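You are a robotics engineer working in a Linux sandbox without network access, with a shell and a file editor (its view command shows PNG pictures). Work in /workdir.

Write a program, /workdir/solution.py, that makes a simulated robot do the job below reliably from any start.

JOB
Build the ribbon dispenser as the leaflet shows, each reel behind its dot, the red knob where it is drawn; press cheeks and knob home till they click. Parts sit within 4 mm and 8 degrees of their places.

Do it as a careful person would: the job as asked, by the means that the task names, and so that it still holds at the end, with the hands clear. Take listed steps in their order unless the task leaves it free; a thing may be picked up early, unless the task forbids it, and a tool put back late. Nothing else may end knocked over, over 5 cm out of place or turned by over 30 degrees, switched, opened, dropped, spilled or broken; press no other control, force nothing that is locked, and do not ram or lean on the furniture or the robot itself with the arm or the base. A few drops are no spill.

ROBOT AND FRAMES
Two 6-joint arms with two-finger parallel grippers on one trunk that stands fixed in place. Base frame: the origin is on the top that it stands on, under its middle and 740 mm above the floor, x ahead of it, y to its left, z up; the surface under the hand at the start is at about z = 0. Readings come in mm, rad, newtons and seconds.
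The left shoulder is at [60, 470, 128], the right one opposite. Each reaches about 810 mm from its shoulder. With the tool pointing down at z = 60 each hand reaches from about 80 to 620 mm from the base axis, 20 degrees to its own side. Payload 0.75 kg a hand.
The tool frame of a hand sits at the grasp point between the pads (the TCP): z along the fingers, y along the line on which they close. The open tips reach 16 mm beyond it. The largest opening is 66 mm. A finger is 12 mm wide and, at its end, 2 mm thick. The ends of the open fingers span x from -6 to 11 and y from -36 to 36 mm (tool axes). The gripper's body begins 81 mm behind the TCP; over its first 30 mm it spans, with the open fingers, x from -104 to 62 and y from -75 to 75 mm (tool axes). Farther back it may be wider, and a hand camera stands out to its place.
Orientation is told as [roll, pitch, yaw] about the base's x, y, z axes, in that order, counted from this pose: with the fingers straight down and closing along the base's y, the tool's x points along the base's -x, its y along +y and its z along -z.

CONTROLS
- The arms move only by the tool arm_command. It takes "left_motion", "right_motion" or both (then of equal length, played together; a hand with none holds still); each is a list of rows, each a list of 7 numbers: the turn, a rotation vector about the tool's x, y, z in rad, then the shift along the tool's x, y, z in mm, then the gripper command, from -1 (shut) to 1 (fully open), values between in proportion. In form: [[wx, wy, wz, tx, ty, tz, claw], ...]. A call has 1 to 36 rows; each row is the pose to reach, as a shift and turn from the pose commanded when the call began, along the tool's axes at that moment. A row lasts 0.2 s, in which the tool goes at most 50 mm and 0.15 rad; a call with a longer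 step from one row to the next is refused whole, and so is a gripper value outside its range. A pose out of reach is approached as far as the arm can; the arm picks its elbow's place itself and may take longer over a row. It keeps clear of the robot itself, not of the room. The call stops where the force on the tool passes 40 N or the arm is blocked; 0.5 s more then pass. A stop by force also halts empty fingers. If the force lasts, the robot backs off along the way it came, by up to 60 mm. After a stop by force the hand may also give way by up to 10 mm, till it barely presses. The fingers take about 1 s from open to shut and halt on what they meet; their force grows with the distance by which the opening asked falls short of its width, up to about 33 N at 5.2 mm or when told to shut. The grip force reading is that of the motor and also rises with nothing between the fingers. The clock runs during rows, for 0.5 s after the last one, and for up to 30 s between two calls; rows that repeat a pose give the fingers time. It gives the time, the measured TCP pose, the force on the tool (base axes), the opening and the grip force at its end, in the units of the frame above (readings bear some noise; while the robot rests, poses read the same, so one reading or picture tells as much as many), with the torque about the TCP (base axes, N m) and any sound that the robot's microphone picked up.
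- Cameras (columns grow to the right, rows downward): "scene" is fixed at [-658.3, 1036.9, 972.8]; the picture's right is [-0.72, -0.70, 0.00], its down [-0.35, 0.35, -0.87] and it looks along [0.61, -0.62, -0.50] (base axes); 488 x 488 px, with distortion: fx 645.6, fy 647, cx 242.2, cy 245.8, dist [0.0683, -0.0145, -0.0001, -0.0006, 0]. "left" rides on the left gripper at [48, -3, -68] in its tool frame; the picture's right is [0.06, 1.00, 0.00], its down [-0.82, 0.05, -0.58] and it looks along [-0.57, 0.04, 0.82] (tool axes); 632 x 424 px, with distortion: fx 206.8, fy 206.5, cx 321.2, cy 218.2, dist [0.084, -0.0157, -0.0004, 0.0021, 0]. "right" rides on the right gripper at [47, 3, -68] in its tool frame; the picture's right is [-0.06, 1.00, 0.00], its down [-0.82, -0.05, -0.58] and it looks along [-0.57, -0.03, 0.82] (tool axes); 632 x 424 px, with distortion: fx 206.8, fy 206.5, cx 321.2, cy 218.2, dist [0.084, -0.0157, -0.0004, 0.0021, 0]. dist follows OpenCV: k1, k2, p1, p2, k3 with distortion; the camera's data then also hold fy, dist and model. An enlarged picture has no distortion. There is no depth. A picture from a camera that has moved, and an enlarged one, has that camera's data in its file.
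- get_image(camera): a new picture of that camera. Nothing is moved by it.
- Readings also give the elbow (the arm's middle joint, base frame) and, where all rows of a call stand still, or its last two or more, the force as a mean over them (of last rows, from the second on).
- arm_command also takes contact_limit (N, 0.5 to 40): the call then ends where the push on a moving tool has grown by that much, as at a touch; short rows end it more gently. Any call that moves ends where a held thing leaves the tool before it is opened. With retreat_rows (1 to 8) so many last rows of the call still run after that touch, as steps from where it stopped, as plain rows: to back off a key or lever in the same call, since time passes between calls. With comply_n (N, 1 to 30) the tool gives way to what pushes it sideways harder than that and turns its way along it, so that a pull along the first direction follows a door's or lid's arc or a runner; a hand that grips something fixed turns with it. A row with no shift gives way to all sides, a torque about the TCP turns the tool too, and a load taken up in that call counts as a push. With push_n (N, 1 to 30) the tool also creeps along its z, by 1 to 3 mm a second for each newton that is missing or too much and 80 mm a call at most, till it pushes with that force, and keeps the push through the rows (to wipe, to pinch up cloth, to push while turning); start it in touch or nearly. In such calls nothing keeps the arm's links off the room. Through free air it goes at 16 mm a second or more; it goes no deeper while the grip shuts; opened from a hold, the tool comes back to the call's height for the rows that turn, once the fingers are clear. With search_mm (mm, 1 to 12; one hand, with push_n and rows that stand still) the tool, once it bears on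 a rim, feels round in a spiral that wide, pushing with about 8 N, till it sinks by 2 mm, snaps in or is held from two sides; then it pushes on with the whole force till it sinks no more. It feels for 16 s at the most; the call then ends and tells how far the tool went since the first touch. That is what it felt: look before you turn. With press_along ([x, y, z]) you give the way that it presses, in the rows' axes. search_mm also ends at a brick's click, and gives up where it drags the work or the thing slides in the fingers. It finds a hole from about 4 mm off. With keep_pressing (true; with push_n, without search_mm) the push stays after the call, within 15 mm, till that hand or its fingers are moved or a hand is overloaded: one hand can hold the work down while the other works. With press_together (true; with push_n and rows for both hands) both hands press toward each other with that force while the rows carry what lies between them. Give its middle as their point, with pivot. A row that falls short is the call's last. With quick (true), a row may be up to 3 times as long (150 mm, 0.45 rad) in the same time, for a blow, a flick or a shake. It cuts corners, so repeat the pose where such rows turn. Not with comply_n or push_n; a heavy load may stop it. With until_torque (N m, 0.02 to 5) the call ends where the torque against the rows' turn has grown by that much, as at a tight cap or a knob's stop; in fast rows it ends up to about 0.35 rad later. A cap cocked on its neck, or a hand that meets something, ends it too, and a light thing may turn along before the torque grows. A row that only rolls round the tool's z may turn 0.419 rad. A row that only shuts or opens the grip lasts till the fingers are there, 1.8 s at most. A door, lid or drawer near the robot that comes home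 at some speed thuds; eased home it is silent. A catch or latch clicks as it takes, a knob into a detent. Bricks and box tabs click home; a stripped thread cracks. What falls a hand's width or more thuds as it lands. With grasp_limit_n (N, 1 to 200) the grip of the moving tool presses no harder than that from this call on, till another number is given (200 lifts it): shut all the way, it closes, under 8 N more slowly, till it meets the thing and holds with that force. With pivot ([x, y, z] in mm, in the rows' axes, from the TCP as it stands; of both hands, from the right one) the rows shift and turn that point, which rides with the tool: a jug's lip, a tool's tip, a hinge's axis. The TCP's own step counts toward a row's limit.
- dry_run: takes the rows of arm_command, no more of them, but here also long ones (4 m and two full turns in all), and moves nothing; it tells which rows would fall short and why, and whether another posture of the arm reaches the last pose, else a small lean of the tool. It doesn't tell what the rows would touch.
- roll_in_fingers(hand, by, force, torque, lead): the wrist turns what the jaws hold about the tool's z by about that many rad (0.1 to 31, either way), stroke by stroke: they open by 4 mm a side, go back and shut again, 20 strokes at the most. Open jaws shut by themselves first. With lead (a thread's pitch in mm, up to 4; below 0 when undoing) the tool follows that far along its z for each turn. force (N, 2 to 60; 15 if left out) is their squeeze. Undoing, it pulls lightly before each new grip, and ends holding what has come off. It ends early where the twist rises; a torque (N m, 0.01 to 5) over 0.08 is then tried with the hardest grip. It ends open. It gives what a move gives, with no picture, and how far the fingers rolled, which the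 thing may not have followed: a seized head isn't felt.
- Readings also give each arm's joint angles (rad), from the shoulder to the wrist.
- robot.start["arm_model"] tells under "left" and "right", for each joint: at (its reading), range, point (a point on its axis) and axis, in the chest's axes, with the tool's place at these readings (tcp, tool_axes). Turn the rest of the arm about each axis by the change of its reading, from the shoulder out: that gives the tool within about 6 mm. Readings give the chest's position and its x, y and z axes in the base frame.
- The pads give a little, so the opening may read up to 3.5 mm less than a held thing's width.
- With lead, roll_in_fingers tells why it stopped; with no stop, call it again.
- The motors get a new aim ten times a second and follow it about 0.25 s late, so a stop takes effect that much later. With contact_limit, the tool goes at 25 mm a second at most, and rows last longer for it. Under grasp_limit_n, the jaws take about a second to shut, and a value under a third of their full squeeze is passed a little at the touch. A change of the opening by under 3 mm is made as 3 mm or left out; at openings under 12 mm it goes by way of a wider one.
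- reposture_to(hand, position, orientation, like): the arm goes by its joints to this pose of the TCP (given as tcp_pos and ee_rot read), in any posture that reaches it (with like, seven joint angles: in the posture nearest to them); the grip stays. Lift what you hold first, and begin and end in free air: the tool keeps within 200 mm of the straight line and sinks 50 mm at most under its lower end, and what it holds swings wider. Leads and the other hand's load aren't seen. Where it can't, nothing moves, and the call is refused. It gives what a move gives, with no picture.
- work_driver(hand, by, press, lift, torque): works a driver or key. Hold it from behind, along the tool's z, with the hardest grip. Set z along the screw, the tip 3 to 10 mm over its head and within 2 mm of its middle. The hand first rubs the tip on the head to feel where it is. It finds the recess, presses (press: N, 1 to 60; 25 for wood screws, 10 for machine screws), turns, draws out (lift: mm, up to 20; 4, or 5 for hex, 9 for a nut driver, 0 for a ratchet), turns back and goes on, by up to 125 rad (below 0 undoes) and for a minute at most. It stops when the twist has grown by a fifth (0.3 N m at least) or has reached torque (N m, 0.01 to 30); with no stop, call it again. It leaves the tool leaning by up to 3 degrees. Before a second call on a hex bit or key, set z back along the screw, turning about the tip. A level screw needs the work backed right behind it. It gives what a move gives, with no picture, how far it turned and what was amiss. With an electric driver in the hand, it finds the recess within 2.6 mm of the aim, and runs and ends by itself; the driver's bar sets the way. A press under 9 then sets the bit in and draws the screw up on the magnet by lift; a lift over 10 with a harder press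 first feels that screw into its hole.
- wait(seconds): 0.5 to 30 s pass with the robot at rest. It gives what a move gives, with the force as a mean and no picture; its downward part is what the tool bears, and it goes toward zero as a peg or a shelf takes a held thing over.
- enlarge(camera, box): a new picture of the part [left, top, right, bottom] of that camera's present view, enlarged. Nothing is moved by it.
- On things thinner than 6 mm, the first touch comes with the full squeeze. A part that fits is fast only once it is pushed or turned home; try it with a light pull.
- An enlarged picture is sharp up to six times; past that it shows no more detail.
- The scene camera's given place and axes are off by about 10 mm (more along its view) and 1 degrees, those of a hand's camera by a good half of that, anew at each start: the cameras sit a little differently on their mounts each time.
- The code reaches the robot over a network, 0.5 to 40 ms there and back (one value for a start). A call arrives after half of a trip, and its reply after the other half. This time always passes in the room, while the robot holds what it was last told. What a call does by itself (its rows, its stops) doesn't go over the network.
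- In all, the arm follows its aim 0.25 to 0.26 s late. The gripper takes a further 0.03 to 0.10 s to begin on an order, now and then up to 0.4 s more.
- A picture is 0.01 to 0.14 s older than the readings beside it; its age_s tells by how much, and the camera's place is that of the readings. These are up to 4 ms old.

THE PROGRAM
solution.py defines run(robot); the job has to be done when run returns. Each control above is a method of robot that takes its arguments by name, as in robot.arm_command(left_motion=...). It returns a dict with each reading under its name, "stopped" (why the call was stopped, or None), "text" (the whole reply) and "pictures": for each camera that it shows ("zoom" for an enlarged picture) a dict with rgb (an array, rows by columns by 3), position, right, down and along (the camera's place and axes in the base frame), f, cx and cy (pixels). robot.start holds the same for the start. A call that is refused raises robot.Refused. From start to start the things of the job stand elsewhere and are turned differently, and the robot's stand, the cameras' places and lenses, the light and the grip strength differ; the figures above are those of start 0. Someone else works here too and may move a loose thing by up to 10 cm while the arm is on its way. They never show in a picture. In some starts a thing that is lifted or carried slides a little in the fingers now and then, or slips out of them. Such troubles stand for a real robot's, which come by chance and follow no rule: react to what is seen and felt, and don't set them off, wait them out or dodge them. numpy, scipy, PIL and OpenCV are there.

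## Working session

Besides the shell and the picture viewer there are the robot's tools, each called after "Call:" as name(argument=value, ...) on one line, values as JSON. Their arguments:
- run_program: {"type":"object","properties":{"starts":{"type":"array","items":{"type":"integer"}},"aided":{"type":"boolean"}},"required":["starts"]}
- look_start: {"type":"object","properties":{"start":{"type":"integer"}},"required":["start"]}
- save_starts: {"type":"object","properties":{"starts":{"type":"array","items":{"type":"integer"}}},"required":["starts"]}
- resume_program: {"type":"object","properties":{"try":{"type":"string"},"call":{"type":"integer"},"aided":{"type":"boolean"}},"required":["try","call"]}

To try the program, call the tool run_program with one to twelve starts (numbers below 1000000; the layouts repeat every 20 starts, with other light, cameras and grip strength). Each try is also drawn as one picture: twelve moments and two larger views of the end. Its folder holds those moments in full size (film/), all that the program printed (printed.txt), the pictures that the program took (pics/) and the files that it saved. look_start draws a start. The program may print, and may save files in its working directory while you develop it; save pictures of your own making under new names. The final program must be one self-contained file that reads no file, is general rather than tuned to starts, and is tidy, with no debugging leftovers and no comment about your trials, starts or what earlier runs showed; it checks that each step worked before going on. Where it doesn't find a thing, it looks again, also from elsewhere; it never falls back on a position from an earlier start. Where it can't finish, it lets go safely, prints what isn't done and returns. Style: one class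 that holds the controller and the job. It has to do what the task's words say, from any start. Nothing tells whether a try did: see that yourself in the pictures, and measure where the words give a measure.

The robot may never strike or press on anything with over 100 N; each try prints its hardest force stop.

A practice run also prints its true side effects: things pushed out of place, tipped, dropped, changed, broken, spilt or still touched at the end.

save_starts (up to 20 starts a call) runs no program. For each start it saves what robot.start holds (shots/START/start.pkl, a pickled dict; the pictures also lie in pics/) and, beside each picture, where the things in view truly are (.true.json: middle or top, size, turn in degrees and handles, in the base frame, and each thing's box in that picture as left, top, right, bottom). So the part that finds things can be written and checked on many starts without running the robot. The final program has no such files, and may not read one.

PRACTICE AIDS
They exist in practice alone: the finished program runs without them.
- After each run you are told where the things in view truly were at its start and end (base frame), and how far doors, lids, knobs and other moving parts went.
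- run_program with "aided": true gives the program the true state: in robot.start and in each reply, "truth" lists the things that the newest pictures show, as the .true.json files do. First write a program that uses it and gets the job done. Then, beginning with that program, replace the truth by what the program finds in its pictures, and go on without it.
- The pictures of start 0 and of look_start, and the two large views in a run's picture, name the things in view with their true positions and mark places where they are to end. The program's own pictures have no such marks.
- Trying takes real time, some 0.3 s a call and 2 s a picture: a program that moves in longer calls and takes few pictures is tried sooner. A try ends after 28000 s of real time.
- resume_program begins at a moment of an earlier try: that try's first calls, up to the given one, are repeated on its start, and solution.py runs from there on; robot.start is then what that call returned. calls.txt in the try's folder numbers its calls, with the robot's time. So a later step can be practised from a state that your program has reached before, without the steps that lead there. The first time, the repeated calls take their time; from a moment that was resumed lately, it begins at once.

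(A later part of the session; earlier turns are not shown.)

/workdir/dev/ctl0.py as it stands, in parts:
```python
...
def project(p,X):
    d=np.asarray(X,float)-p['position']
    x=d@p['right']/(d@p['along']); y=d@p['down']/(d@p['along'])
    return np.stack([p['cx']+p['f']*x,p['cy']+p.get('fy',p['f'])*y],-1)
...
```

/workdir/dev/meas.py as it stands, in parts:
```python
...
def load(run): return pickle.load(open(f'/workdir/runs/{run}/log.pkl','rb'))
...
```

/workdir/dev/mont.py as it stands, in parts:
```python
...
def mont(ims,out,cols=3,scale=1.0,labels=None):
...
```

View /workdir/pics/m.png

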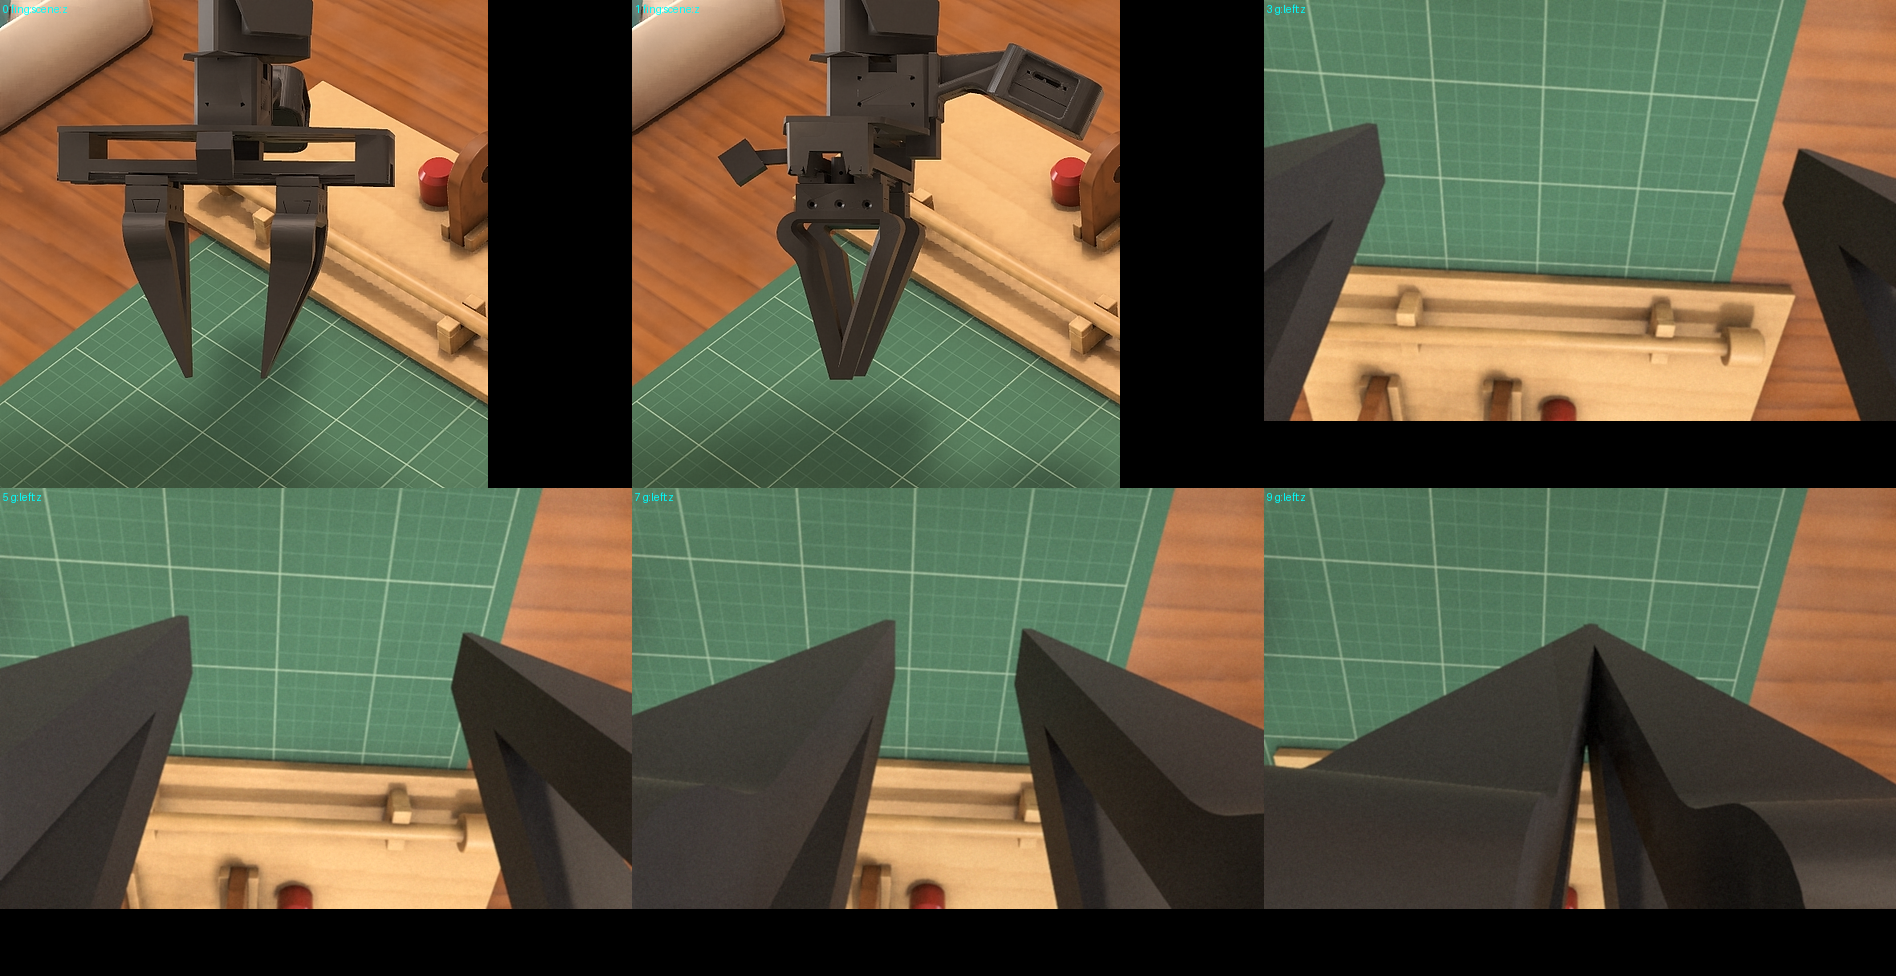

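```bash
cd /workdir; cat > dev/geom.py <<'EOF'
from types import SimpleNamespace as Record

import cv2
import numpy as np
from scipy.spatial import ConvexHull
from scipy.spatial.transform import Rotation

EX, EY, EZ = np.eye(3)
DEG = np.pi / 180


# ---------------------------------------------------------------- rigid motions

def unit(v):
    v = np.asarray(v, float)
    return v / np.maximum(np.linalg.norm(v, axis=-1, keepdims=True), 1e-9)


def turn(vector):
    return Rotation.from_rotvec(np.asarray(vector, float)).as_matrix()


def turn_of(matrix):
    return Rotation.from_matrix(matrix[:3, :3]).as_rotvec()


def frame(place=(0, 0, 0), axes=None):
    T = np.eye(4)
    T[:3, 3] = place
    if axes is not None:
        T[:3, :3] = axes
    return T


def inv(T):
    return frame(-T[:3, :3].T @ T[:3, 3], T[:3, :3].T)


def apply(T, points):
    return np.asarray(points, float) @ T[:3, :3].T + T[:3, 3]


def nudged(T, twist):
    """T turned about its own origin by twist[:3] and shifted by twist[3:], in outer axes."""
    return frame(T[:3, 3] + twist[3:], turn(twist[:3]) @ T[:3, :3])


def shifted(T, shift):
    return frame(T[:3, 3] + shift, T[:3, :3])


def twist_between(A, B):
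    """The twist that nudges A onto B."""
    return np.r_[turn_of(B[:3, :3] @ A[:3, :3].T), B[:3, 3] - A[:3, 3]]


def flat(x, y, z, yaw):
    return frame((x, y, z), turn(EZ * yaw))


def heading(vector):
    return float(np.arctan2(vector[1], vector[0]))


def wrap(angle, period=2 * np.pi):
    return (angle + period / 2) % period - period / 2


def tool_axes(yaw=0.0, pitch=0.0, roll=0.0):
    return Rotation.from_euler('xyz', [roll, pitch, yaw]).as_matrix() @ np.diag([-1.0, 1, -1])


def axes_with_z(z, x_hint=EZ):
    z = unit(z)
    y = np.cross(z, x_hint)
    y = unit(y if np.linalg.norm(y) > 0.05 else np.cross(z, EX + 0.3 * EY))
    return np.column_stack([np.cross(y, z), y, z])
EOF
cat > dev/fit.py <<'EOF'
from geom import *
#<<
# ---------------------------------------------------------------- shapes
# A shape is a set of edge samples (place, tangent, outward side, expected colour step outward in
# Lab, weight), of round barrels along its z whose outline depends on the view, and of convex
# solids that hide what lies behind them.

ANY_STEP = (0.0, 0.0, 0.0)
DARKER, LIGHTER = (-1.0, 0.0, 0.0), (1.0, 0.0, 0.0)


def samples(points, tangent, outward, step=ANY_STEP, weight=1.0):
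    points = np.atleast_2d(points)
    columns = [np.broadcast_to(np.asarray(c, float), points.shape) for c in (tangent, outward, step)]
    return np.hstack([points, *columns, np.full((len(points), 1), weight)])


def line(a, b, outward, step=ANY_STEP, weight=1.0, gap=3.0):
    a, b = np.array(a, float), np.array(b, float)
    n = max(2, int(np.linalg.norm(b - a) / gap))
    t = (np.arange(n)[:, None] + 0.7) / (n + 0.4)
    return samples(a + t * (b - a), unit(b - a), outward, step, weight)


def rectangle(x0, x1, y0, y1, z, step=ANY_STEP, weight=1.0, gap=3.0):
    return np.vstack([line((x0, y0, z), (x1, y0, z), -EY, step, weight, gap),
                      line((x0, y1, z), (x1, y1, z), EY, step, weight, gap),
                      line((x0, y0, z), (x0, y1, z), -EX, step, weight, gap),
                      line((x1, y0, z), (x1, y1, z), EX, step, weight, gap)])


def arc(centre, radius, n, step=ANY_STEP, weight=1.0, u=EX, v=EY, span=2 * np.pi):
    a = (np.arange(n)[:, None] + 0.5) * span / n
    outward = np.cos(a) * u + np.sin(a) * v
    return samples(centre + radius * outward, np.cos(a) * v - np.sin(a) * u, outward, step, weight)


def solid(points, shrink=0.3):
    planes = np.unique(np.round(ConvexHull(points).equations, 5), axis=0)
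    return planes + [0, 0, 0, shrink]


def block(x0, x1, y0, y1, z0, z1):
    return solid([(x, y, z) for x in (x0, x1) for y in (y0, y1) for z in (z0, z1)])


def drum(*profile):
    a = np.arange(16) * np.pi / 8
    return solid([(r * np.cos(t), r * np.sin(t), z) for z, r in profile for t in a])


def shape(edges, solids, barrels=()):
    return Record(edges=np.vstack(edges), solids=list(solids), barrels=list(barrels))


def outline(form, eye):
    """All edge samples of a shape as seen from a point given in its own frame."""
    parts = [form.edges]
    far = np.hypot(eye[0], eye[1])
    for z0, z1, radius, step, weight in form.barrels:
        if far > radius * 1.2:
            for side in (-1, 1):
                a = heading(eye) + side * np.arccos(radius / far)
                out = np.array([np.cos(a), np.sin(a), 0])
                parts.append(line(radius * out + z0 * EZ, radius * out + z1 * EZ, out, step, weight, 2.0))
    return np.vstack(parts)


def body(form, T, turn_sd=0.0, shift_sd=0.0, parent=None):
    """A shape at pose T (in its parent's frame), free to move by so much about and along the
    parent's axes."""
    sd = np.r_[np.broadcast_to(turn_sd, 3), np.broadcast_to(shift_sd, 3)].astype(float)
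    return Record(form=form, T=T.copy(), prior=T.copy(), sd=sd, parent=parent, cov=np.diag(sd ** 2))


def world(thing):
    return thing.T if thing.parent is None else world(thing.parent) @ thing.T


def hidden(points, eye, things):
    """Which points lie behind a solid of one of the things."""
    out = np.zeros(len(points), bool)
    for thing in things:
        back = inv(world(thing))
        p, e = apply(back, points), apply(back, eye)
        for planes in thing.form.solids:
            start = p @ planes[:, :3].T + planes[:, 3]
            end = planes[:, :3] @ e + planes[:, 3]
            t = start / np.where(np.abs(start - end) < 1e-9, 1e-9, start - end)
            enter = np.where(start > 0, np.where(end > 0, 2.0, t), 0.0).max(axis=1)
            leave = np.where((start <= 0) & (end > 0), t, 1.0).min(axis=1)
            out |= enter < leave
    return out


# ---------------------------------------------------------------- pictures

def camera_pose(picture):
    u, _, v = np.linalg.svd(np.column_stack([picture['right'], picture['down'], picture['along']]))
    return frame(picture['position'], u @ v)


def make_view(picture, camera):
    rgb = np.ascontiguousarray(picture['rgb'])
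    lab = cv2.cvtColor(cv2.GaussianBlur(rgb.astype(np.float32) / 255, (0, 0), 0.8), cv2.COLOR_RGB2Lab)
    return Record(rgb=rgb, lab=lab, camera=camera, size=np.array(rgb.shape[1::-1]),
                  f=np.array([picture['f'], picture.get('fy', picture['f'])]),
                  centre=np.array([picture['cx'], picture['cy']]) - 0.5,
                  dist=np.array(picture.get('dist', np.zeros(5)), float))


def distort(xy, dist):
    x, y = xy[..., 0], xy[..., 1]
    r2 = np.minimum(x * x + y * y, 4.0)
    k = 1 + r2 * (dist[0] + r2 * (dist[1] + r2 * dist[4]))
    return np.stack([x * k + 2 * dist[2] * x * y + dist[3] * (r2 + 2 * x * x),
                     y * k + 2 * dist[3] * x * y + dist[2] * (r2 + 2 * y * y)], -1)


def project(view, points):
    p = apply(inv(world(view.camera)), points)
    uv = distort(p[..., :2] / np.maximum(p[..., 2:], 1e-3), view.dist) * view.f + view.centre
    return np.where(p[..., 2:] > 5, uv, -1e4)


def rays(view, pixels):
    seen = (np.asarray(pixels, float) - view.centre) / view.f
    xy = seen.copy()
    for _ in range(12):
        xy += 0.8 * (seen - distort(xy, view.dist))
    return unit(np.concatenate([xy, np.ones_like(xy[..., :1])], -1)) @ world(view.camera)[:3, :3].T


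def eye_of(view):
    return world(view.camera)[:3, 3]


def at_height(view, pixels, z):
    d, eye = rays(view, pixels), eye_of(view)
    return eye + d * (z - eye[2]) / np.minimum(d[..., 2:], -1e-3)


def inside(view, uv, margin=3):
    return np.all((uv >= margin) & (uv <= view.size - 1 - margin), axis=-1)


def colours_at(image, uv):
    uv = np.asarray(uv, np.float32)
    grid = uv.reshape(len(uv), -1, 2)
    out = cv2.remap(image, grid[..., 0], grid[..., 1], cv2.INTER_LINEAR, borderMode=cv2.BORDER_REPLICATE)
    return out.reshape(*uv.shape[:-1], -1)


# ---------------------------------------------------------------- fitting shapes to pictures

def visible_edges(view, thing, others):
    T, eye = world(thing), eye_of(view)
    rows = outline(thing.form, apply(inv(T), eye))
    points = apply(T, rows[:, :3])
    uv = project(view, points)
    along = project(view, points + 0.2 * rows[:, 3:6] @ T[:3, :3].T) - uv
    scale = view.f[0] / np.linalg.norm(points - eye, axis=1)
    keep = inside(view, uv, 4) & (np.linalg.norm(along, axis=1) > 0.03 * scale)
    keep[keep] = ~hidden(points[keep], eye, [thing] + [o for o in others if o is not thing])
    rows, points, uv, along = rows[keep], points[keep], uv[keep], unit(along[keep])
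    normal = along[:, ::-1] * [1, -1]
    outward = project(view, points + 0.2 * rows[:, 6:9] @ T[:3, :3].T) - uv
    normal *= np.where(np.sum(normal * outward, 1) < 0, -1, 1)[:, None]
    return Record(view=view, thing=thing, local=rows[:, :3], uv=uv, along=along, normal=normal,
                  step=rows[:, 9:12], weight=rows[:, 12], scale=scale[keep])


def edge_strength(edges, reach):
    """The colour step across each edge sample at every whole pixel within reach."""
    k = np.arange(-reach - 2, reach + 3)
    spread = np.clip(edges.scale * 0.6, 1.0, 3.0)[:, None, None, None]
    uv = (edges.uv[:, None, None] + k[None, :, None, None] * edges.normal[:, None, None]
          + spread * np.array([-1, 0, 1])[None, None, :, None] * edges.along[:, None, None])
    profile = colours_at(edges.view.lab, uv).mean(axis=2)
    change = (profile[:, 2:] - profile[:, :-2]) / 2
    strength = np.linalg.norm(change, axis=2)
    agrees = np.einsum('nkc,nc->nk', change, edges.step) >= 0
    return strength * agrees * inside(edges.view, uv[:, 1:-1, 1], 1)


def find_candidates(edges, reach, count=5):
    """Adds the strongest colour steps near each sample: how far outward they lie, and how clear."""
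    s = edge_strength(edges, reach)
    a, b, c = s[:, :-2], s[:, 1:-1], s[:, 2:]
    peak = np.where((b > a) & (b >= c) & (b > 0.5), b, 0.0)
    offset = np.arange(-reach, reach + 1) + np.clip((c - a) / np.maximum(2 * (2 * b - a - c), 1e-6), -0.5, 0.5)
    best = np.argsort(-peak, axis=1)[:, :count]
    edges.offset = np.take_along_axis(offset, best, 1)
    peak = np.take_along_axis(peak, best, 1)
    edges.clear = peak ** 2 / (peak ** 2 + 2.5 ** 2)


def lineage(thing):
    return [] if thing is None else [thing] + lineage(thing.parent)


def misfit(edges, blur):
    """Each sample's distance to the steps near it (pixels), and how much that counts."""
    points = apply(world(edges.thing), edges.local)
    moved = np.sum((project(edges.view, points) - edges.uv) * edges.normal, 1)
    gap = edges.offset - moved[:, None]
    sd = np.hypot(blur * edges.scale, 0.6)
    belief = edges.clear * np.exp(-0.5 * (gap / sd[:, None]) ** 2)
    total = belief.sum(1)
    return points, (belief * gap).sum(1) / np.maximum(total, 1e-9), total / (total + 0.15), sd


def improve(groups, free, blur):
    """One Gauss-Newton step on the poses of all free bodies."""
    index = {id(thing): 6 * i for i, thing in enumerate(free)}
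    sd = np.maximum(np.concatenate([thing.sd for thing in free]), 1e-6)
    H = np.diag(1 / sd ** 2)
    g = np.concatenate([twist_between(thing.T, thing.prior) for thing in free]) / sd ** 2
    for edges in groups:
        points, gap, trust, spread = misfit(edges, blur)
        here = project(edges.view, points)
        slope = np.stack([np.sum((project(edges.view, points + 0.05 * e) - here) * edges.normal, 1)
                          for e in np.eye(3)], 1) / 0.05
        J = np.zeros((len(points), len(g)))
        for sign, chain in ((1, lineage(edges.thing)), (-1, lineage(edges.view.camera))):
            for thing in chain:
                if id(thing) in index:
                    axes = np.eye(3) if thing.parent is None else world(thing.parent)[:3, :3]
                    lever = np.cross(points - world(thing)[:3, 3], slope)
                    J[:, index[id(thing)]:index[id(thing)] + 6] += sign * np.hstack([lever @ axes, slope @ axes])
        w = edges.weight * trust / (2 * spread) ** 2
        H += J.T @ (J * w[:, None])
        g += J.T @ (w * gap)
    cov = np.linalg.inv(H * np.outer(sd, sd)) * np.outer(sd, sd)
    step = cov @ g
    for thing in free:
        i = index[id(thing)]
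        thing.T = nudged(thing.T, step[i:i + 6])
        thing.cov = cov[i:i + 6, i:i + 6]


def fit(views, things, others=(), blurs=(3.0, 1.5, 0.7, 0.35)):
    """Moves the free bodies (things, cameras and their parents) till the shapes' edges lie on the
    pictures' edges. blurs are the misfits (mm) to allow for, stage by stage. Each thing gets
    'seen', its number of visible samples, and 'match', the share of them that found an edge."""
    chains = [b for t in list(things) + [v.camera for v in views] for b in lineage(t)]
    free = list({id(b): b for b in chains if b.sd.any()}.values())
    groups = []
    for blur in blurs:
        groups = [visible_edges(view, thing, list(things) + list(others)) for view in views for thing in things]
        groups = [edges for edges in groups if len(edges.uv)]
        for edges in groups:
            find_candidates(edges, int(np.clip(3 * blur * edges.scale.max() + 3, 4, 60)), 8 if blur > 2 else 4)
        for _ in range(5 if free else 0):
            improve(groups, free, blur)
    for thing in things:
        trust = [misfit(edges, blurs[-1])[2] for edges in groups if edges.thing is thing]
        trust = np.concatenate(trust) if trust else np.zeros(0)
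        thing.seen, thing.match = len(trust), float(np.mean(trust > 0.5)) if len(trust) else 0.0
    return groups
EOF
cat > dev/viz.py <<'EOF'
import cv2, numpy as np
from fit import *
def draw(view,groups,blur=0.35,scale=1):
    im=view.rgb.copy()
    if scale!=1: im=cv2.resize(im,None,fx=scale,fy=scale,interpolation=cv2.INTER_CUBIC)
    for e in groups:
        if e.view is not view: continue
        pts,gap,tr,sd=misfit(e,blur); uv=project(view,pts)
        for (u,v),t in zip((uv+.5)*scale-.5,tr):
            cv2.circle(im,(int(u*8),int(v*8)),8,(0,255,255) if t>.5 else (255,0,255),-1,cv2.LINE_AA,3)
    return im
EOF
cat > dev/t2.py <<'EOF'
import sys; sys.path.insert(0,'/workdir/dev')
from fit import *; from viz import *; from mont import mont
import pickle
P0=dict(zt=18,zr=28,W=48,sx0=97.5,sx1=108.5,sy0=-21.5,sy1=29.5,yc=4,ri=21,ro=27,rl=78.5,pw=12.75,dt=2,pitch=42.5,dy=-36,dr=7.5)
def base_shape(zt,zr,W,sx0,sx1,sy0,sy1,yc,ri,ro,rl,pw,dt,pitch,dy,dr):
    E=[rectangle(-120,120,-W,W,zt,(-1,-1,0),gap=4)]
    S=[block(-120,120,-W,W,0,zt)]
    for s in(-1,1):
        E.append(rectangle(*sorted((s*sx0,s*sx1)),sy0,sy1,zt,LIGHTER,gap=2.6))
        y0,y1=sorted((yc+s*ri,yc+s*ro))
        E.append(rectangle(-rl,rl,y0,y1,zr,weight=.4,gap=4.4)); S.append(block(-rl,rl,y0,y1,zt,zr))
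    for k,st in enumerate([(-.5,-1,0),(-1,0,-1),(0,1,1),(0,0,1)]):
        x=(k-1.5)*pitch
        E.append(arc(np.array([x,dy,zt]),dr,20,st,1.5))
        for s in(-1,1):
            x0,x1=sorted((x+s*pw,x+s*(pw+dt)))
            E+=[line((x0,yc-17,zr),(x0,yc+17,zr),-EX,DARKER,.3,gap=4.4),line((x1,yc-17,zr),(x1,yc+17,zr),EX,DARKER,.3,gap=4.4)]
            S.append(block(x0,x1,yc-20,yc+20,zt,zr))
    return shape(E,S)
def dots(v):
    L,a,b=v.lab.transpose(2,0,1); h=np.degrees(np.arctan2(b,a))%360; c=np.hypot(a,b)
    M=[(c>18)&((h>340)|(h<25))&(L>50),(c>40)&(h>70)&(h<105),(c>10)&(h>180)&(h<235)&(L>35),(c>18)&(h>290)&(h<335)]
    out=[]
    for m in M:
        n,lb,st,ce=cv2.connectedComponentsWithStats(m.astype(np.uint8))
        out.append([ce[i] for i in range(1,n) if st[i,4]>30])
    return out
if __name__=='__main__':
    L=pickle.load(open('runs/005_start3/log.pkl','rb'))
    form=base_shape(**P0); TB=flat(235,-66,0,-124*DEG)
    ims=[];res=[]
    for i,l in enumerate(L):
        if not l['tag'].startswith(('fk','bl')): continue
        cam=body(None,camera_pose(l['pic']),5*DEG,10); v=make_view(l['pic'],cam); B=body(form,TB)
        X=apply(TB,[[(k-1.5)*42.5,-36,18] for k in range(4)]); pr=project(v,X)
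        D=dots(v); best=None
        for k in range(4):
            for d in D[k]:
                sh=d-pr[k]
                if np.linalg.norm(sh)>90: continue
                pairs=[(j,min(D[j],key=lambda e:np.linalg.norm(e-pr[j]-sh))) for j in range(4) if D[j]]
                pairs=[(j,e) for j,e in pairs if np.linalg.norm(e-pr[j]-sh)<25]
                if best is None or len(pairs)>len(best): best=pairs
        if not best or len(best)<2: print(i,'no dots'); continue
        a=rays(v,np.array([e for j,e in best])); b=unit(X[[j for j,e in best]]-eye_of(v))
        cam.T[:3,:3]=Rotation.align_vectors(b,a)[0].as_matrix()@cam.T[:3,:3]
        g=fit([v],[B],blurs=(4,2.5,1.5,.7,.35))
        tw=twist_between(cam.prior,cam.T)
        print(i,l['tag'],B.seen,round(B.match,2),np.round(tw[:3]/DEG,2),np.round(tw[3:],1))
        ims.append(draw(v,g)); res.append((i,cam.T,B.match))
    pickle.dump(res,open('dev/fk3.pkl','wb'))
    mont(ims[::10][:6],'pics/m.png',3)
EOF
time python3 dev/t2.py
```

```text
10 fk:left:z 586 0.58 [0.71 0.93 0.68] [ 3.  -1.5  2.2]
11 fk:left:z 569 0.8 [1.79 1.82 1.08] [ 9.1 -5.3  2.5]
12 fk:left:z 600 0.73 [1.7  1.43 1.17] [ 4.9 -6.2  3.4]
13 fk:left:z 600 0.73 [1.68 1.38 1.17] [ 4.6 -6.2  3.4]
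14 fk:left:z 511 0.62 [1.79 1.93 0.97] [ 6.9 -7.   1.5]
15 fk:left:z 580 0.62 [1.13 1.25 0.92] [ 5.7 -2.1  2.2]
16 fk:left:z 584 0.6 [0.72 0.65 0.93] [ 0.3 -0.5  1.7]
17 fk:left:z 560 0.74 [1.62 1.95 1.06] [ 8.9 -4.2  2.1]
18 bl:left:z 555 0.75 [1.55 1.83 1.06] [ 8.2 -3.7  2. ]
19 bl:left:z 560 0.75 [1.57 1.93 1.06] [ 8.7 -4.   2.1]
20 bl:left:z 557 0.75 [1.51 1.86 1.07] [ 8.6 -3.4  1.6]
21 bl:left:z 549 0.76 [1.61 1.83 1.07] [ 8.1 -3.9  2. ]
22 bl:left:z 553 0.75 [1.57 1.8  1.05] [ 8.3 -3.9  2.1]
23 bl:left:z 557 0.75 [1.58 1.8  1.05] [ 7.9 -3.7  1.7]
24 fk:left:z 600 0.8 [1.89 1.76 1.1 ] [ 7.7 -6.3  2.3]
25 fk:left:z 574 0.73 [2.21 2.08 1.08] [ 7.9 -8.6  2. ]
26 fk:left:z 577 0.68 [1.68 1.53 1.16] [ 5.1 -6.8  2.5]
27 fk:left:z 577 0.68 [1.69 1.49 1.15] [ 5.1 -6.8  2.3]
28 fk:left:z 600 0.76 [2.5  2.21 1.16] [  9.2 -10.3   3.2]
29 fk:left:z 593 0.68 [1.22 0.95 1.05] [ 2.  -2.9  2.9]
30 fk:left:z 600 0.7 [1.16 0.98 1.05] [ 2.  -3.1  3. ]
31 fk:left:z 600 0.7 [1.21 1.04 1.07] [ 2.2 -3.3  3. ]
32 bl:left:z 499 0.59 [1.85 1.51 1.09] [ 5.1 -7.4  0.9]
33 bl:left:z 515 0.61 [2.01 1.61 1.09] [ 5.5 -8.   1.3]
34 bl:left:z 513 0.65 [2.15 1.89 1.1 ] [ 6.9 -9.   1.7]
35 bl:left:z 509 0.62 [1.88 1.72 1.03] [ 5.7 -7.6  2. ]
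36 bl:left:z 509 0.61 [1.85 1.71 1.01] [ 5.8 -7.3  2. ]
37 bl:left:z 506 0.6 [1.79 1.68 1.  ] [ 5.7 -7.2  1.9]
38 fk:right:z 600 0.8 [1.87 2.27 0.18] [10.4 -7.6  5.3]
39 fk:right:z 593 0.72 [1.3  1.48 0.3 ] [ 5.3 -4.3  5.7]
40 fk:right:z 495 0.6 [1.19 1.09 0.26] [ 2.7 -3.9  3. ]
41 fk:right:z 492 0.7 [-0.7  -1.05  0.34] [-2.6  0.   1.6]
42 fk:right:z 475 0.65 [0.76 0.05 0.46] [-0.  -2.8 -0.4]
43 fk:right:z 466 0.71 [ 0.82 -0.01  0.22] [ 0.7 -2.8 -0.5]
44 fk:right:z 538 0.64 [1.26 1.34 0.38] [ 4.1 -4.8  4.5]
45 fk:right:z 600 0.79 [1.48 2.06 0.19] [ 9.5 -5.8  3.8]
46 bl:right:z 600 0.79 [1.39 1.94 0.17] [ 9.2 -5.6  3.7]
47 bl:right:z 600 0.79 [1.54 2.03 0.15] [ 9.7 -6.2  3.8]
48 bl:right:z 600 0.79 [1.42 2.05 0.18] [ 9.5 -5.6  3.8]
49 bl:right:z 600 0.8 [1.32 1.64 0.17] [ 8.  -5.2  3.4]
50 bl:right:z 600 0.8 [1.32 1.77 0.17] [ 8.5 -5.6  3.5]
51 bl:right:z 600 0.78 [1.36 1.82 0.15] [ 8.6 -5.4  3.6]
52 fk:right:z 536 0.68 [1.59 1.18 0.3 ] [ 5.  -7.8  1.9]
53 fk:right:z 521 0.73 [1.53 1.01 0.22] [ 5.3 -6.3  1.1]
54 fk:right:z 530 0.78 [-1.63 -0.86  0.51] [-1.5  5.1  5.3]
55 fk:right:z 488 0.74 [1.07 0.25 0.2 ] [ 1.6 -4.2 -0. ]
56 fk:right:z 520 0.69 [1.59 1.39 0.22] [ 6.1 -7.1  2.4]
57 fk:right:z 486 0.79 [-1.65 -0.85  0.56] [-1.3  4.6  5.2]
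58 fk:right:z 559 0.8 [-1.46 -1.39  0.34] [-3.3  0.7  6.8]
59 fk:right:z 549 0.83 [-1.5  -0.69  0.36] [-1.5  6.   4.8]
60 bl:right:z 546 0.83 [-1.52 -0.75  0.34] [-1.4  6.5  5.1]
61 bl:right:z 548 0.82 [-1.5  -0.7   0.34] [-1.5  6.3  5. ]
62 bl:right:z 545 0.82 [-1.51 -0.76  0.33] [-1.8  6.3  4.8]
63 bl:right:z 549 0.82 [-1.52 -0.63  0.34] [-1.2  6.5  4.9]
64 bl:right:z 548 0.83 [-1.5  -0.7   0.33] [-1.7  6.5  4.9]
65 bl:right:z 548 0.83 [-1.5  -0.69  0.35] [-1.4  6.2  4.8]
real	0m4.545s
user	0m4.635s
sys	0m0.232s
```

View /workdir/pics/m.png

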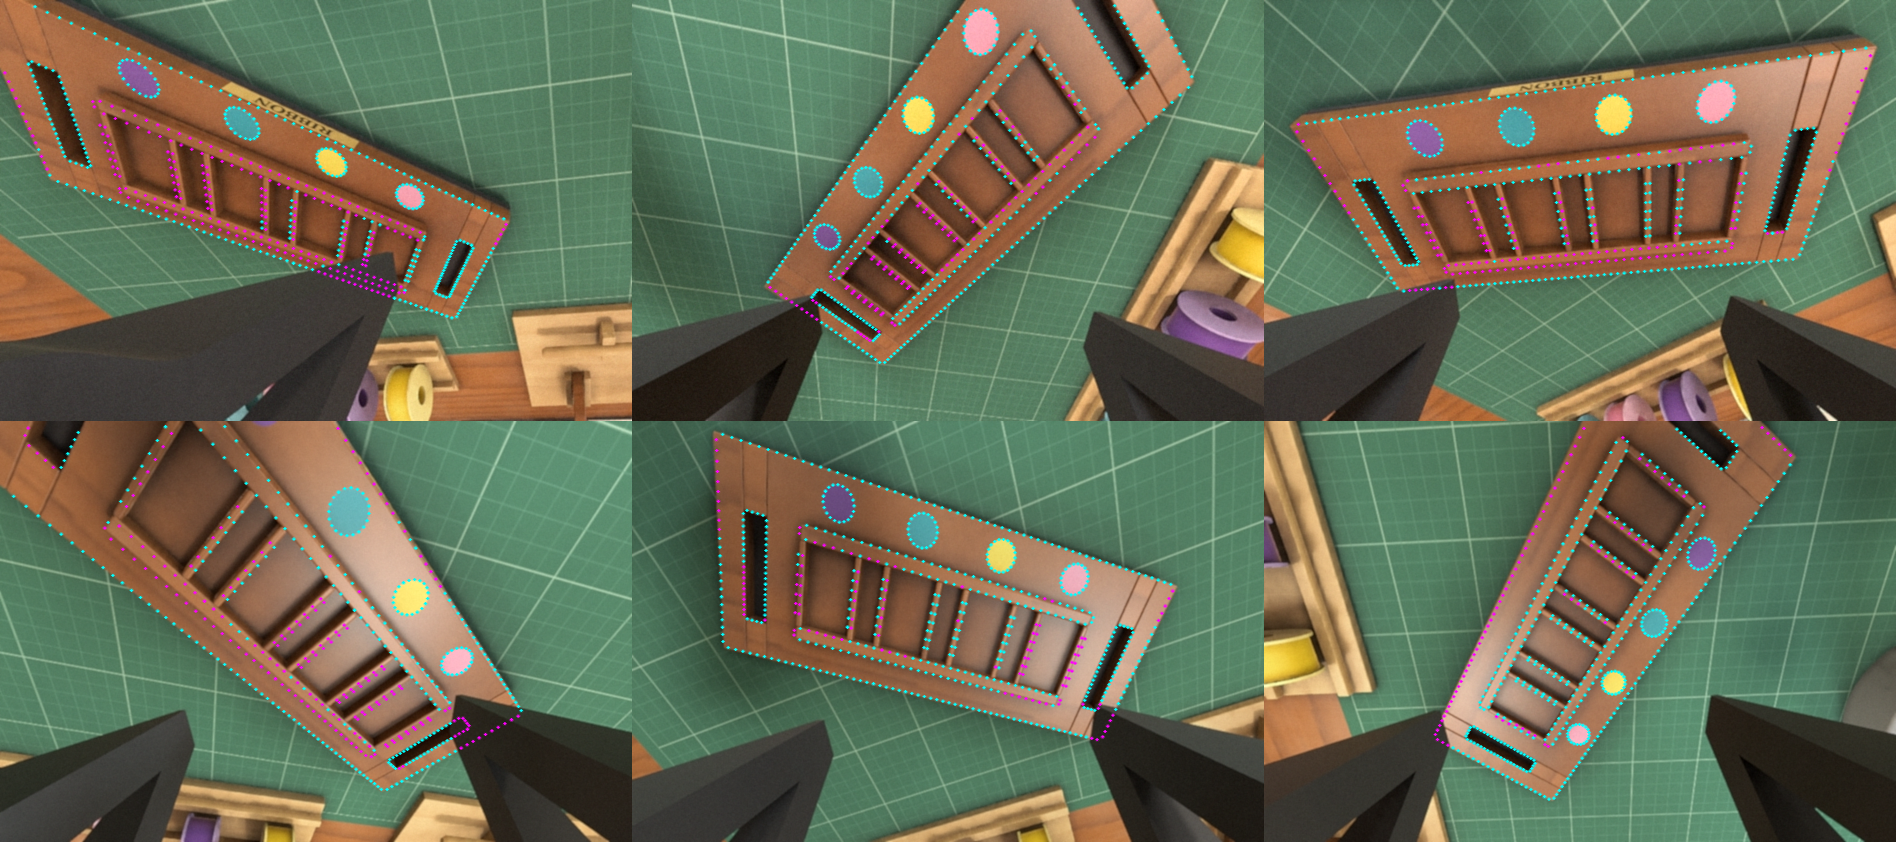

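```bash
cd /workdir; cat > dev/shapecal.py <<'EOF'
import sys; sys.path.insert(0,'/workdir/dev')
from fit import *
def shape_step(builder,P,keys,cases,blurs,sd=1.0):
    """cases: list of (views, things_using_form, fixed_things, others). Marginalises the poses."""
    n=len(keys); Hs=np.eye(n)/sd**2; gs=np.zeros(n); form=builder(**P)
    forms=[builder(**{**P,k:P[k]+1e-3}) for k in keys]; ms=[]
    for views,things,extra,others in cases:
        for t in things: t.form=form
        groups=fit(views,things+extra,others,blurs); ms.append(things[0].match)
        chains=[b for t in things+extra+[v.camera for v in views] for b in lineage(t)]
        free=list({id(b):b for b in chains if b.sd.any()}.values()); index={id(t):6*i for i,t in enumerate(free)}
        m=6*len(free); H=np.zeros((m+n,m+n)); g=np.zeros(m+n)
        s=np.maximum(np.concatenate([t.sd for t in free]),1e-4); H[:m,:m]=np.diag(1/s**2)
        g[:m]=np.concatenate([twist_between(t.T,t.prior) for t in free])/s**2
        for e in groups:
            pts,gap,tr,sp=misfit(e,blurs[-1]); here=project(e.view,pts)
            slope=np.stack([np.sum((project(e.view,pts+0.05*a)-here)*e.normal,1) for a in np.eye(3)],1)/0.05
            J=np.zeros((len(pts),m+n))
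            for sign,chain in((1,lineage(e.thing)),(-1,lineage(e.view.camera))):
                for t in chain:
                    if id(t) in index:
                        ax=np.eye(3) if t.parent is None else world(t.parent)[:3,:3]
                        J[:,index[id(t)]:index[id(t)]+6]+=sign*np.hstack([np.cross(pts-world(t)[:3,3],slope)@ax,slope@ax])
            if any(e.thing is t for t in things):
                T=world(e.thing); eye=apply(inv(T),eye_of(e.view)); A=outline(form,eye)[:,:3]
                idx=np.argmin(((e.local[:,None]-A[None])**2).sum(2),1)
                for j,f in enumerate(forms):
                    Bp=outline(f,eye)[:,:3]
                    if len(Bp)!=len(A): continue
                    J[:,m+j]=np.sum(((Bp-A)[idx]/1e-3)@T[:3,:3].T*slope,1)
            w=e.weight*tr/(2*sp)**2; H+=J.T@(J*w[:,None]); g+=J.T@(w*gap)
        Hi=np.linalg.inv(H[:m,:m]); Hs+=H[m:,m:]-H[m:,:m]@Hi@H[:m,m:]; gs+=g[m:]-H[m:,:m]@Hi@g[:m]
    d=np.linalg.solve(Hs,gs)
    P={**P,**{k:P[k]+x for k,x in zip(keys,d)}}
    print('match %.3f'%np.mean(ms),{k:round(float(P[k]),2) for k in keys})
    return P
EOF
cat > dev/t3.py <<'EOF'
import sys; sys.path.insert(0,'/workdir/dev')
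from shapecal import *; from t2 import *
L=pickle.load(open('runs/005_start3/log.pkl','rb')); res=pickle.load(open('dev/fk3.pkl','rb'))
TB=flat(235,-66,0,-124*DEG); cases=[]
for i,T,m in res:
    if L[i]['tag'].startswith('fk'):
        cam=body(None,T,5*DEG,20); cases.append(([make_view(L[i]['pic'],cam)],[body(None,TB)],[],[]))
P={**P0,'zt':20.01}
keys=[k for k in P if k!='zr']
for it in range(14): P=shape_step(base_shape,P,keys,cases,(1,.6) if it<6 else (.5,.3))
EOF
python3 dev/t3.py | awk 'NR%3==2'
```

```text
match 0.973 {'zt': 20.45, 'W': 48.58, 'sx0': 96.72, 'sx1': 107.47, 'sy0': -21.72, 'sy1': 28.77, 'yc': 3.49, 'ri': 20.64, 'ro': 26.98, 'rl': 77.94, 'pw': 12.33, 'dt': 2.79, 'pitch': 42.11, 'dy': -36.3, 'dr': 7.55}
match 0.976 {'zt': 20.44, 'W': 48.6, 'sx0': 96.72, 'sx1': 107.46, 'sy0': -21.71, 'sy1': 28.79, 'yc': 3.5, 'ri': 20.62, 'ro': 26.98, 'rl': 77.93, 'pw': 12.33, 'dt': 2.79, 'pitch': 42.11, 'dy': -36.29, 'dr': 7.55}
match 0.951 {'zt': 20.4, 'W': 48.57, 'sx0': 96.71, 'sx1': 107.47, 'sy0': -21.76, 'sy1': 28.76, 'yc': 3.45, 'ri': 20.62, 'ro': 26.95, 'rl': 77.92, 'pw': 12.34, 'dt': 2.78, 'pitch': 42.1, 'dy': -36.33, 'dr': 7.55}
match 0.952 {'zt': 20.4, 'W': 48.57, 'sx0': 96.71, 'sx1': 107.47, 'sy0': -21.76, 'sy1': 28.76, 'yc': 3.45, 'ri': 20.62, 'ro': 26.95, 'rl': 77.93, 'pw': 12.34, 'dt': 2.78, 'pitch': 42.1, 'dy': -36.34, 'dr': 7.55}
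match 0.951 {'zt': 20.4, 'W': 48.57, 'sx0': 96.71, 'sx1': 107.47, 'sy0': -21.76, 'sy1': 28.76, 'yc': 3.45, 'ri': 20.63, 'ro': 26.95, 'rl': 77.93, 'pw': 12.34, 'dt': 2.78, 'pitch': 42.1, 'dy': -36.34, 'dr': 7.55}
```

```bash
cd /workdir; cat > dev/t4.py <<'EOF'
import sys; sys.path.insert(0,'/workdir/dev')
from t2 import *
from scipy.optimize import least_squares
P=dict(zt=20.3,zr=28,W=48.5,sx0=96.6,sx1=107.4,sy0=-21.8,sy1=28.8,yc=3.5,ri=20.6,ro=26.9,rl=77.9,pw=12.3,dt=2.8,pitch=42.05,dy=-36.3,dr=7.5)
L=pickle.load(open('runs/005_start3/log.pkl','rb')); res=pickle.load(open('dev/fk3.pkl','rb'))
TB=flat(235,-66,0,-124*DEG); form=base_shape(**P)
AM=pickle.load(open('shots/3/start.pkl','rb'))['arm_model']
def chain(m,q):
    T=frame((0,0,128)); ax=[];pt=[]
    for a,p,q0,qi in zip(m['axis'],m['point'],m['at'],q):
        a=unit(a);p=np.array(p)
        ax.append(T[:3,:3]@a);pt.append(apply(T,p))
        R=turn(a*(qi-q0)); T=T@frame(p-R@p,R)
    return T@frame(m['tcp'],np.array(m['tool_axes']).T),np.array(ax),np.array(pt)
D={'left':[],'right':[]}
for i,T,m in res:
    l=L[i];h=l['tag'].split(':')[1]
    cam=body(None,T,5*DEG,20); v=make_view(l['pic'],cam); fit([v],[body(form,TB)],blurs=(1,.5,.3))
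    r=l['read']; Tt=frame(r[h+'_tcp_pos'],tool_axes(*r[h+'_ee_rot'][::-1])); q=np.array(r[h+'_joint angles'])
    Tm,ax,pt=chain(AM[h],q)
    D[h].append((Tt,camera_pose(l['pic']),cam.T,ax,pt,q,l['tag'],twist_between(Tt,Tm)))
pickle.dump(D,open('dev/fk3b.pkl','wb'))
for h in D:
    print(h,'model-vs-read',np.round(np.abs([d[7] for d in D[h]]).max(0)*[57,57,57,1,1,1],2))
    print(np.round(np.std([twist_between(np.eye(4),inv(d[0])@d[1]) for d in D[h]],0),3))
    for d in D[h]:
        Tc=d[2]@inv(d[1])@d[0]
        tw=twist_between(d[0],Tc); A=np.hstack([d[3],np.cross(d[3],d[0][:3,3]-d[4])]).T[:,[0,1,3,4,5,6]]
        print(d[6][:2],np.round(d[5][[0,1,3,4,5,6]],2),'rot',np.round(tw[:3]/DEG,2),'t',np.round(tw[3:],1),'dq',np.round(np.linalg.solve(A,tw)/DEG,2))
EOF
python3 dev/t4.py
```

```text
left model-vs-read [0.13 0.12 0.13 0.74 0.49 0.66]
[0.001 0.001 0.001 0.361 0.187 0.141]
fk [ 1.34  0.1   1.68 -0.23  1.25  1.2 ] rot [ 0.38 -0.02  0.89] t [-0.5 -0.3  0.7] dq [ 0.19  0.34 -0.61 -0.19  0.85  0.96]
fk [ 1.27  0.9   0.27 -0.02  1.97 -0.26] rot [ 0.54 -0.47  1.1 ] t [0.5 0.3 1.5] dq [ 0.17  4.21 -8.64 -0.71  4.83  0.89]
fk [ 1.34  0.62  0.86 -0.13  1.55  0.8 ] rot [ 0.6  -0.23  1.17] t [-0.2 -0.5  1.4] dq [ 0.22  0.9  -1.84 -0.51  1.64  1.15]
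fk [ 1.34  0.62  0.86 -0.14  1.55  0.8 ] rot [ 0.57 -0.28  1.17] t [-0.5 -0.5  1.5] dq [ 0.27  0.84 -1.75 -0.56  1.58  1.19]
fk [ 1.28  0.82  0.61 -0.07  1.68  1.31] rot [0.71 0.14 1.08] t [ 1.  -1.4  1.5] dq [-0.03  2.16 -4.35 -0.12  2.98  0.83]
fk [ 1.24  0.48  1.04  0.03  1.44 -0.13] rot [ 0.33 -0.58  1.06] t [-0.5  1.   1.2] dq [ 0.36 -0.18  0.04 -0.91  0.23  1.4 ]
fk [ 1.31  0.21  1.67 -0.13  0.77  0.26] rot [ 0.26 -0.3   1.01] t [-1.3  0.8  0.9] dq [ 0.54 -0.11 -0.07 -1.45  0.55  2.2 ]
fk [ 1.24  0.58  0.87  0.03  1.55 -0.24] rot [ 0.47 -0.37  1.12] t [0.4 0.5 0.9] dq [ 0.19  0.25 -0.64 -0.67  0.68  1.26]
bl [ 1.24  0.61  0.84  0.03  1.56 -0.25] rot [ 0.44 -0.5   1.09] t [0.2 0.7 1.2] dq [ 0.24  0.08 -0.41 -0.77  0.53  1.27]
bl [ 1.24  0.59  0.85  0.03  1.56 -0.24] rot [ 0.45 -0.38  1.12] t [0.2 0.6 1.1] dq [ 0.21  0.17 -0.54 -0.69  0.63  1.27]
bl [ 1.23  0.61  0.82  0.04  1.57 -0.25] rot [ 0.45 -0.41  1.1 ] t [0.3 1.  1. ] dq [ 0.19  0.05 -0.33 -0.71  0.53  1.22]
bl [ 1.24  0.63  0.82  0.04  1.57 -0.24] rot [ 0.45 -0.45  1.09] t [0.3 0.6 1.1] dq [ 0.22  0.16 -0.52 -0.72  0.6   1.25]
bl [ 1.24  0.62  0.84  0.04  1.56 -0.24] rot [ 0.44 -0.47  1.08] t [0.4 0.5 1.2] dq [ 0.21  0.18 -0.59 -0.74  0.63  1.24]
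bl [ 1.24  0.61  0.85  0.04  1.57 -0.24] rot [ 0.46 -0.44  1.09] t [0.2 0.7 0.8] dq [ 0.22  0.1  -0.35 -0.71  0.5   1.26]
fk [1.24 0.92 0.28 0.03 1.91 0.36] rot [ 0.81 -0.29  1.09] t [ 0.2 -0.6  1.5] dq [  0.21   7.   -14.18  -0.53   7.82   1.33]
fk [ 1.29  0.94  0.29 -0.08  1.9   1.12] rot [0.75 0.07 1.12] t [ 0.5 -1.   1.2] dq [  0.04   8.11 -16.3   -0.4    8.98   0.38]
fk [ 1.34  0.74  0.69 -0.15  1.66  1.14] rot [ 0.54 -0.06  1.08] t [ 0.1 -0.9  1.3] dq [ 0.11  1.32 -2.68 -0.28  2.01  0.86]
fk [ 1.34  0.74  0.69 -0.15  1.66  1.14] rot [ 0.56 -0.1   1.08] t [ 0.  -0.9  1.2] dq [ 0.12  1.32 -2.64 -0.33  1.99  0.88]
fk [ 1.3   0.89  0.3  -0.08  1.9   0.87] rot [1.01 0.22 1.15] t [ 1.2 -1.9  1.2] dq [ -0.03  10.67 -21.3   -0.43  11.71   0.13]
fk [ 1.31  0.37  1.36 -0.11  1.12  0.35] rot [ 0.4  -0.38  1.09] t [-1.   0.2  1.2] dq [ 0.45  0.12 -0.45 -0.97  0.78  1.69]
fk [ 1.34  0.41  1.28 -0.16  1.18  0.59] rot [ 0.43 -0.31  1.08] t [-1.   0.   1.4] dq [ 0.4   0.26 -0.71 -0.77  1.02  1.48]
fk [ 1.34  0.42  1.28 -0.17  1.19  0.61] rot [ 0.42 -0.3   1.11] t [-1.   0.1  1.3] dq [ 0.4   0.26 -0.68 -0.76  1.01  1.5 ]
bl [ 1.32  0.88  0.52 -0.14  1.74  1.41] rot [0.62 0.1  1.12] t [ 0.7 -1.4  1.3] dq [-0.02  2.56 -5.15 -0.14  3.33  0.62]
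bl [ 1.33  0.84  0.56 -0.14  1.72  1.43] rot [0.62 0.14 1.1 ] t [ 0.6 -1.2  1.5] dq [-0.02  2.21 -4.47 -0.09  3.01  0.65]
bl [ 1.32  0.8   0.6  -0.14  1.71  1.43] rot [0.58 0.15 1.09] t [ 0.8 -1.3  1.4] dq [-0.03  2.04 -4.1  -0.08  2.78  0.67]
bl [ 1.33  0.78  0.69 -0.14  1.66  1.42] rot [0.62 0.13 1.08] t [ 0.7 -1.4  1.5] dq [-0.02  1.76 -3.54 -0.08  2.54  0.71]
bl [ 1.32  0.77  0.7  -0.14  1.66  1.43] rot [0.65 0.13 1.08] t [ 0.7 -1.3  1.4] dq [-0.02  1.69 -3.38 -0.08  2.48  0.71]
bl [ 1.32  0.76  0.71 -0.14  1.65  1.44] rot [0.65 0.16 1.07] t [ 0.8 -1.4  1.3] dq [-0.04  1.7  -3.38 -0.04  2.47  0.69]
right model-vs-read [0.14 0.11 0.11 0.69 0.35 0.75]
[0.001 0.001 0.001 0.243 0.156 0.18 ]
fk [ 1.2   0.26  1.35 -0.04  1.53  1.52] rot [0.37 0.29 0.17] t [ 1.7 -0.4  3.7] dq [-0.4  -0.16 -0.49  0.4   0.38 -0.61]
fk [ 1.34  0.22  1.46 -0.21  1.44  1.54] rot [ 0.11 -0.18  0.25] t [-0.5  0.9  3.8] dq [ 0.16 -0.06 -0.62 -0.14  0.51 -0.18]
fk [ 1.3   0.18  1.69 -0.23  1.15  1.08] rot [ 0.11 -0.13  0.28] t [-0.5  0.3  3.3] dq [ 0.1  -0.27 -0.26 -0.04  0.34 -0.25]
fk [ 1.04 -0.09  2.1   0.3   0.68 -0.57] rot [-0.33  0.01  0.48] t [ 0.1 -1.5  3.2] dq [-0.2  -0.34 -0.42 -0.17  1.17 -0.34]
fk [ 1.33 -0.04  2.04 -0.38  0.78  0.85] rot [-0.01 -0.02  0.41] t [-1.1 -0.5  3.9] dq [ 0.08 -0.51 -0.21  0.39  0.57 -0.77]
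fk [ 1.2   0.2   1.6  -0.04  1.23  0.32] rot [-0.18 -0.11  0.24] t [0.1 0.5 3.6] dq [ 0.08  0.   -0.71 -0.14  0.83 -0.16]
fk [ 1.34  0.18  1.57 -0.21  1.3   1.02] rot [-0.01 -0.14  0.24] t [-0.7  0.7  3.8] dq [ 0.17 -0.08 -0.6  -0.1   0.63 -0.18]
fk [1.13 0.27 1.36 0.05 1.48 1.39] rot [0.23 0.2  0.18] t [1.3 0.1 3.6] dq [-0.28 -0.   -0.68  0.28  0.58 -0.45]
bl [1.13 0.29 1.36 0.05 1.49 1.39] rot [0.19 0.15 0.16] t [ 1.5 -0.1  3.6] dq [-0.28 -0.02 -0.66  0.22  0.59 -0.43]
bl [1.13 0.27 1.38 0.05 1.48 1.4 ] rot [0.23 0.22 0.15] t [ 1.7 -0.1  3.5] dq [-0.34 -0.   -0.66  0.3   0.57 -0.49]
bl [1.13 0.3  1.35 0.05 1.49 1.4 ] rot [0.2  0.17 0.18] t [1.3 0.  3.6] dq [-0.26 -0.   -0.69  0.24  0.6  -0.43]
bl [1.12 0.27 1.36 0.05 1.49 1.39] rot [0.17 0.15 0.17] t [1.4 0.2 3.6] dq [-0.25  0.05 -0.76  0.21  0.64 -0.41]
bl [1.12 0.27 1.35 0.05 1.49 1.39] rot [0.19 0.16 0.16] t [ 1.3 -0.2  3.5] dq [-0.27 -0.03 -0.63  0.24  0.57 -0.42]
bl [1.12 0.29 1.36 0.05 1.49 1.39] rot [0.2  0.16 0.15] t [ 1.4 -0.1  3.7] dq [-0.28 -0.02 -0.66  0.24  0.59 -0.41]
fk [ 1.3   0.05  1.62 -0.16  1.3   0.79] rot [ 0.06 -0.05  0.24] t [-0.2 -0.2  3.4] dq [ 0.02 -0.18 -0.43  0.03  0.5  -0.31]
fk [1.12 0.36 1.23 0.05 1.6  0.61] rot [-0.03  0.06  0.15] t [0.9 0.5 3.7] dq [-0.1   0.21 -1.01  0.03  0.87 -0.21]
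fk [ 1.14  0.25  1.46  0.04  1.37 -0.66] rot [-0.31 -0.14  0.18] t [0.3 0.1 3.8] dq [ 0.08  0.08 -0.87 -0.27  1.02 -0.01]
fk [ 1.17  0.24  1.46 -0.02  1.4   0.48] rot [-0.16 -0.05  0.21] t [0.2 0.5 3.7] dq [ 0.05  0.09 -0.84 -0.1   0.87 -0.16]
fk [ 1.21  0.2   1.46 -0.06  1.4   0.73] rot [-0.01 -0.02  0.22] t [0.2 0.3 3.7] dq [-0.01 -0.01 -0.68  0.    0.68 -0.26]
fk [ 1.15  0.26  1.53  0.05  1.26 -0.61] rot [-0.32 -0.17  0.22] t [0.  0.2 3.8] dq [ 0.13  0.02 -0.8  -0.31  0.99  0.03]
fk [ 0.8  -0.14  2.02  0.49  1.01 -1.16] rot [-0.38 -0.15  0.27] t [ 0.3 -1.7  2.6] dq [-0.09 -0.22 -0.43 -0.57  0.82  0.21]
fk [ 1.17  0.34  1.21 -0.02  1.65 -0.43] rot [-0.25 -0.13  0.13] t [0.3 0.5 3.7] dq [ 0.08  0.29 -1.13 -0.22  1.01 -0.08]
bl [ 1.17  0.36  1.19 -0.02  1.66 -0.43] rot [-0.26 -0.14  0.13] t [0.6 1.  4. ] dq [ 0.08  0.41 -1.38 -0.23  1.15 -0.08]
bl [ 1.18  0.34  1.2  -0.02  1.66 -0.41] rot [-0.25 -0.11  0.14] t [0.4 0.8 3.8] dq [ 0.08  0.37 -1.27 -0.2   1.09 -0.09]
bl [ 1.18  0.37  1.18 -0.02  1.66 -0.42] rot [-0.25 -0.14  0.13] t [0.2 0.8 3.8] dq [ 0.11  0.34 -1.24 -0.23  1.08 -0.05]
bl [ 1.17  0.34  1.2  -0.02  1.66 -0.42] rot [-0.3  -0.15  0.11] t [0.3 1.  3.7] dq [ 0.13  0.42 -1.34 -0.26  1.13 -0.02]
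bl [ 1.17  0.35  1.19 -0.02  1.66 -0.42] rot [-0.26 -0.12  0.12] t [0.2 0.9 3.7] dq [ 0.12  0.38 -1.28 -0.22  1.09 -0.04]
bl [ 1.17  0.35  1.21 -0.02  1.66 -0.42] rot [-0.26 -0.12  0.13] t [0.4 0.8 3.7] dq [ 0.09  0.35 -1.23 -0.22  1.07 -0.07]
```

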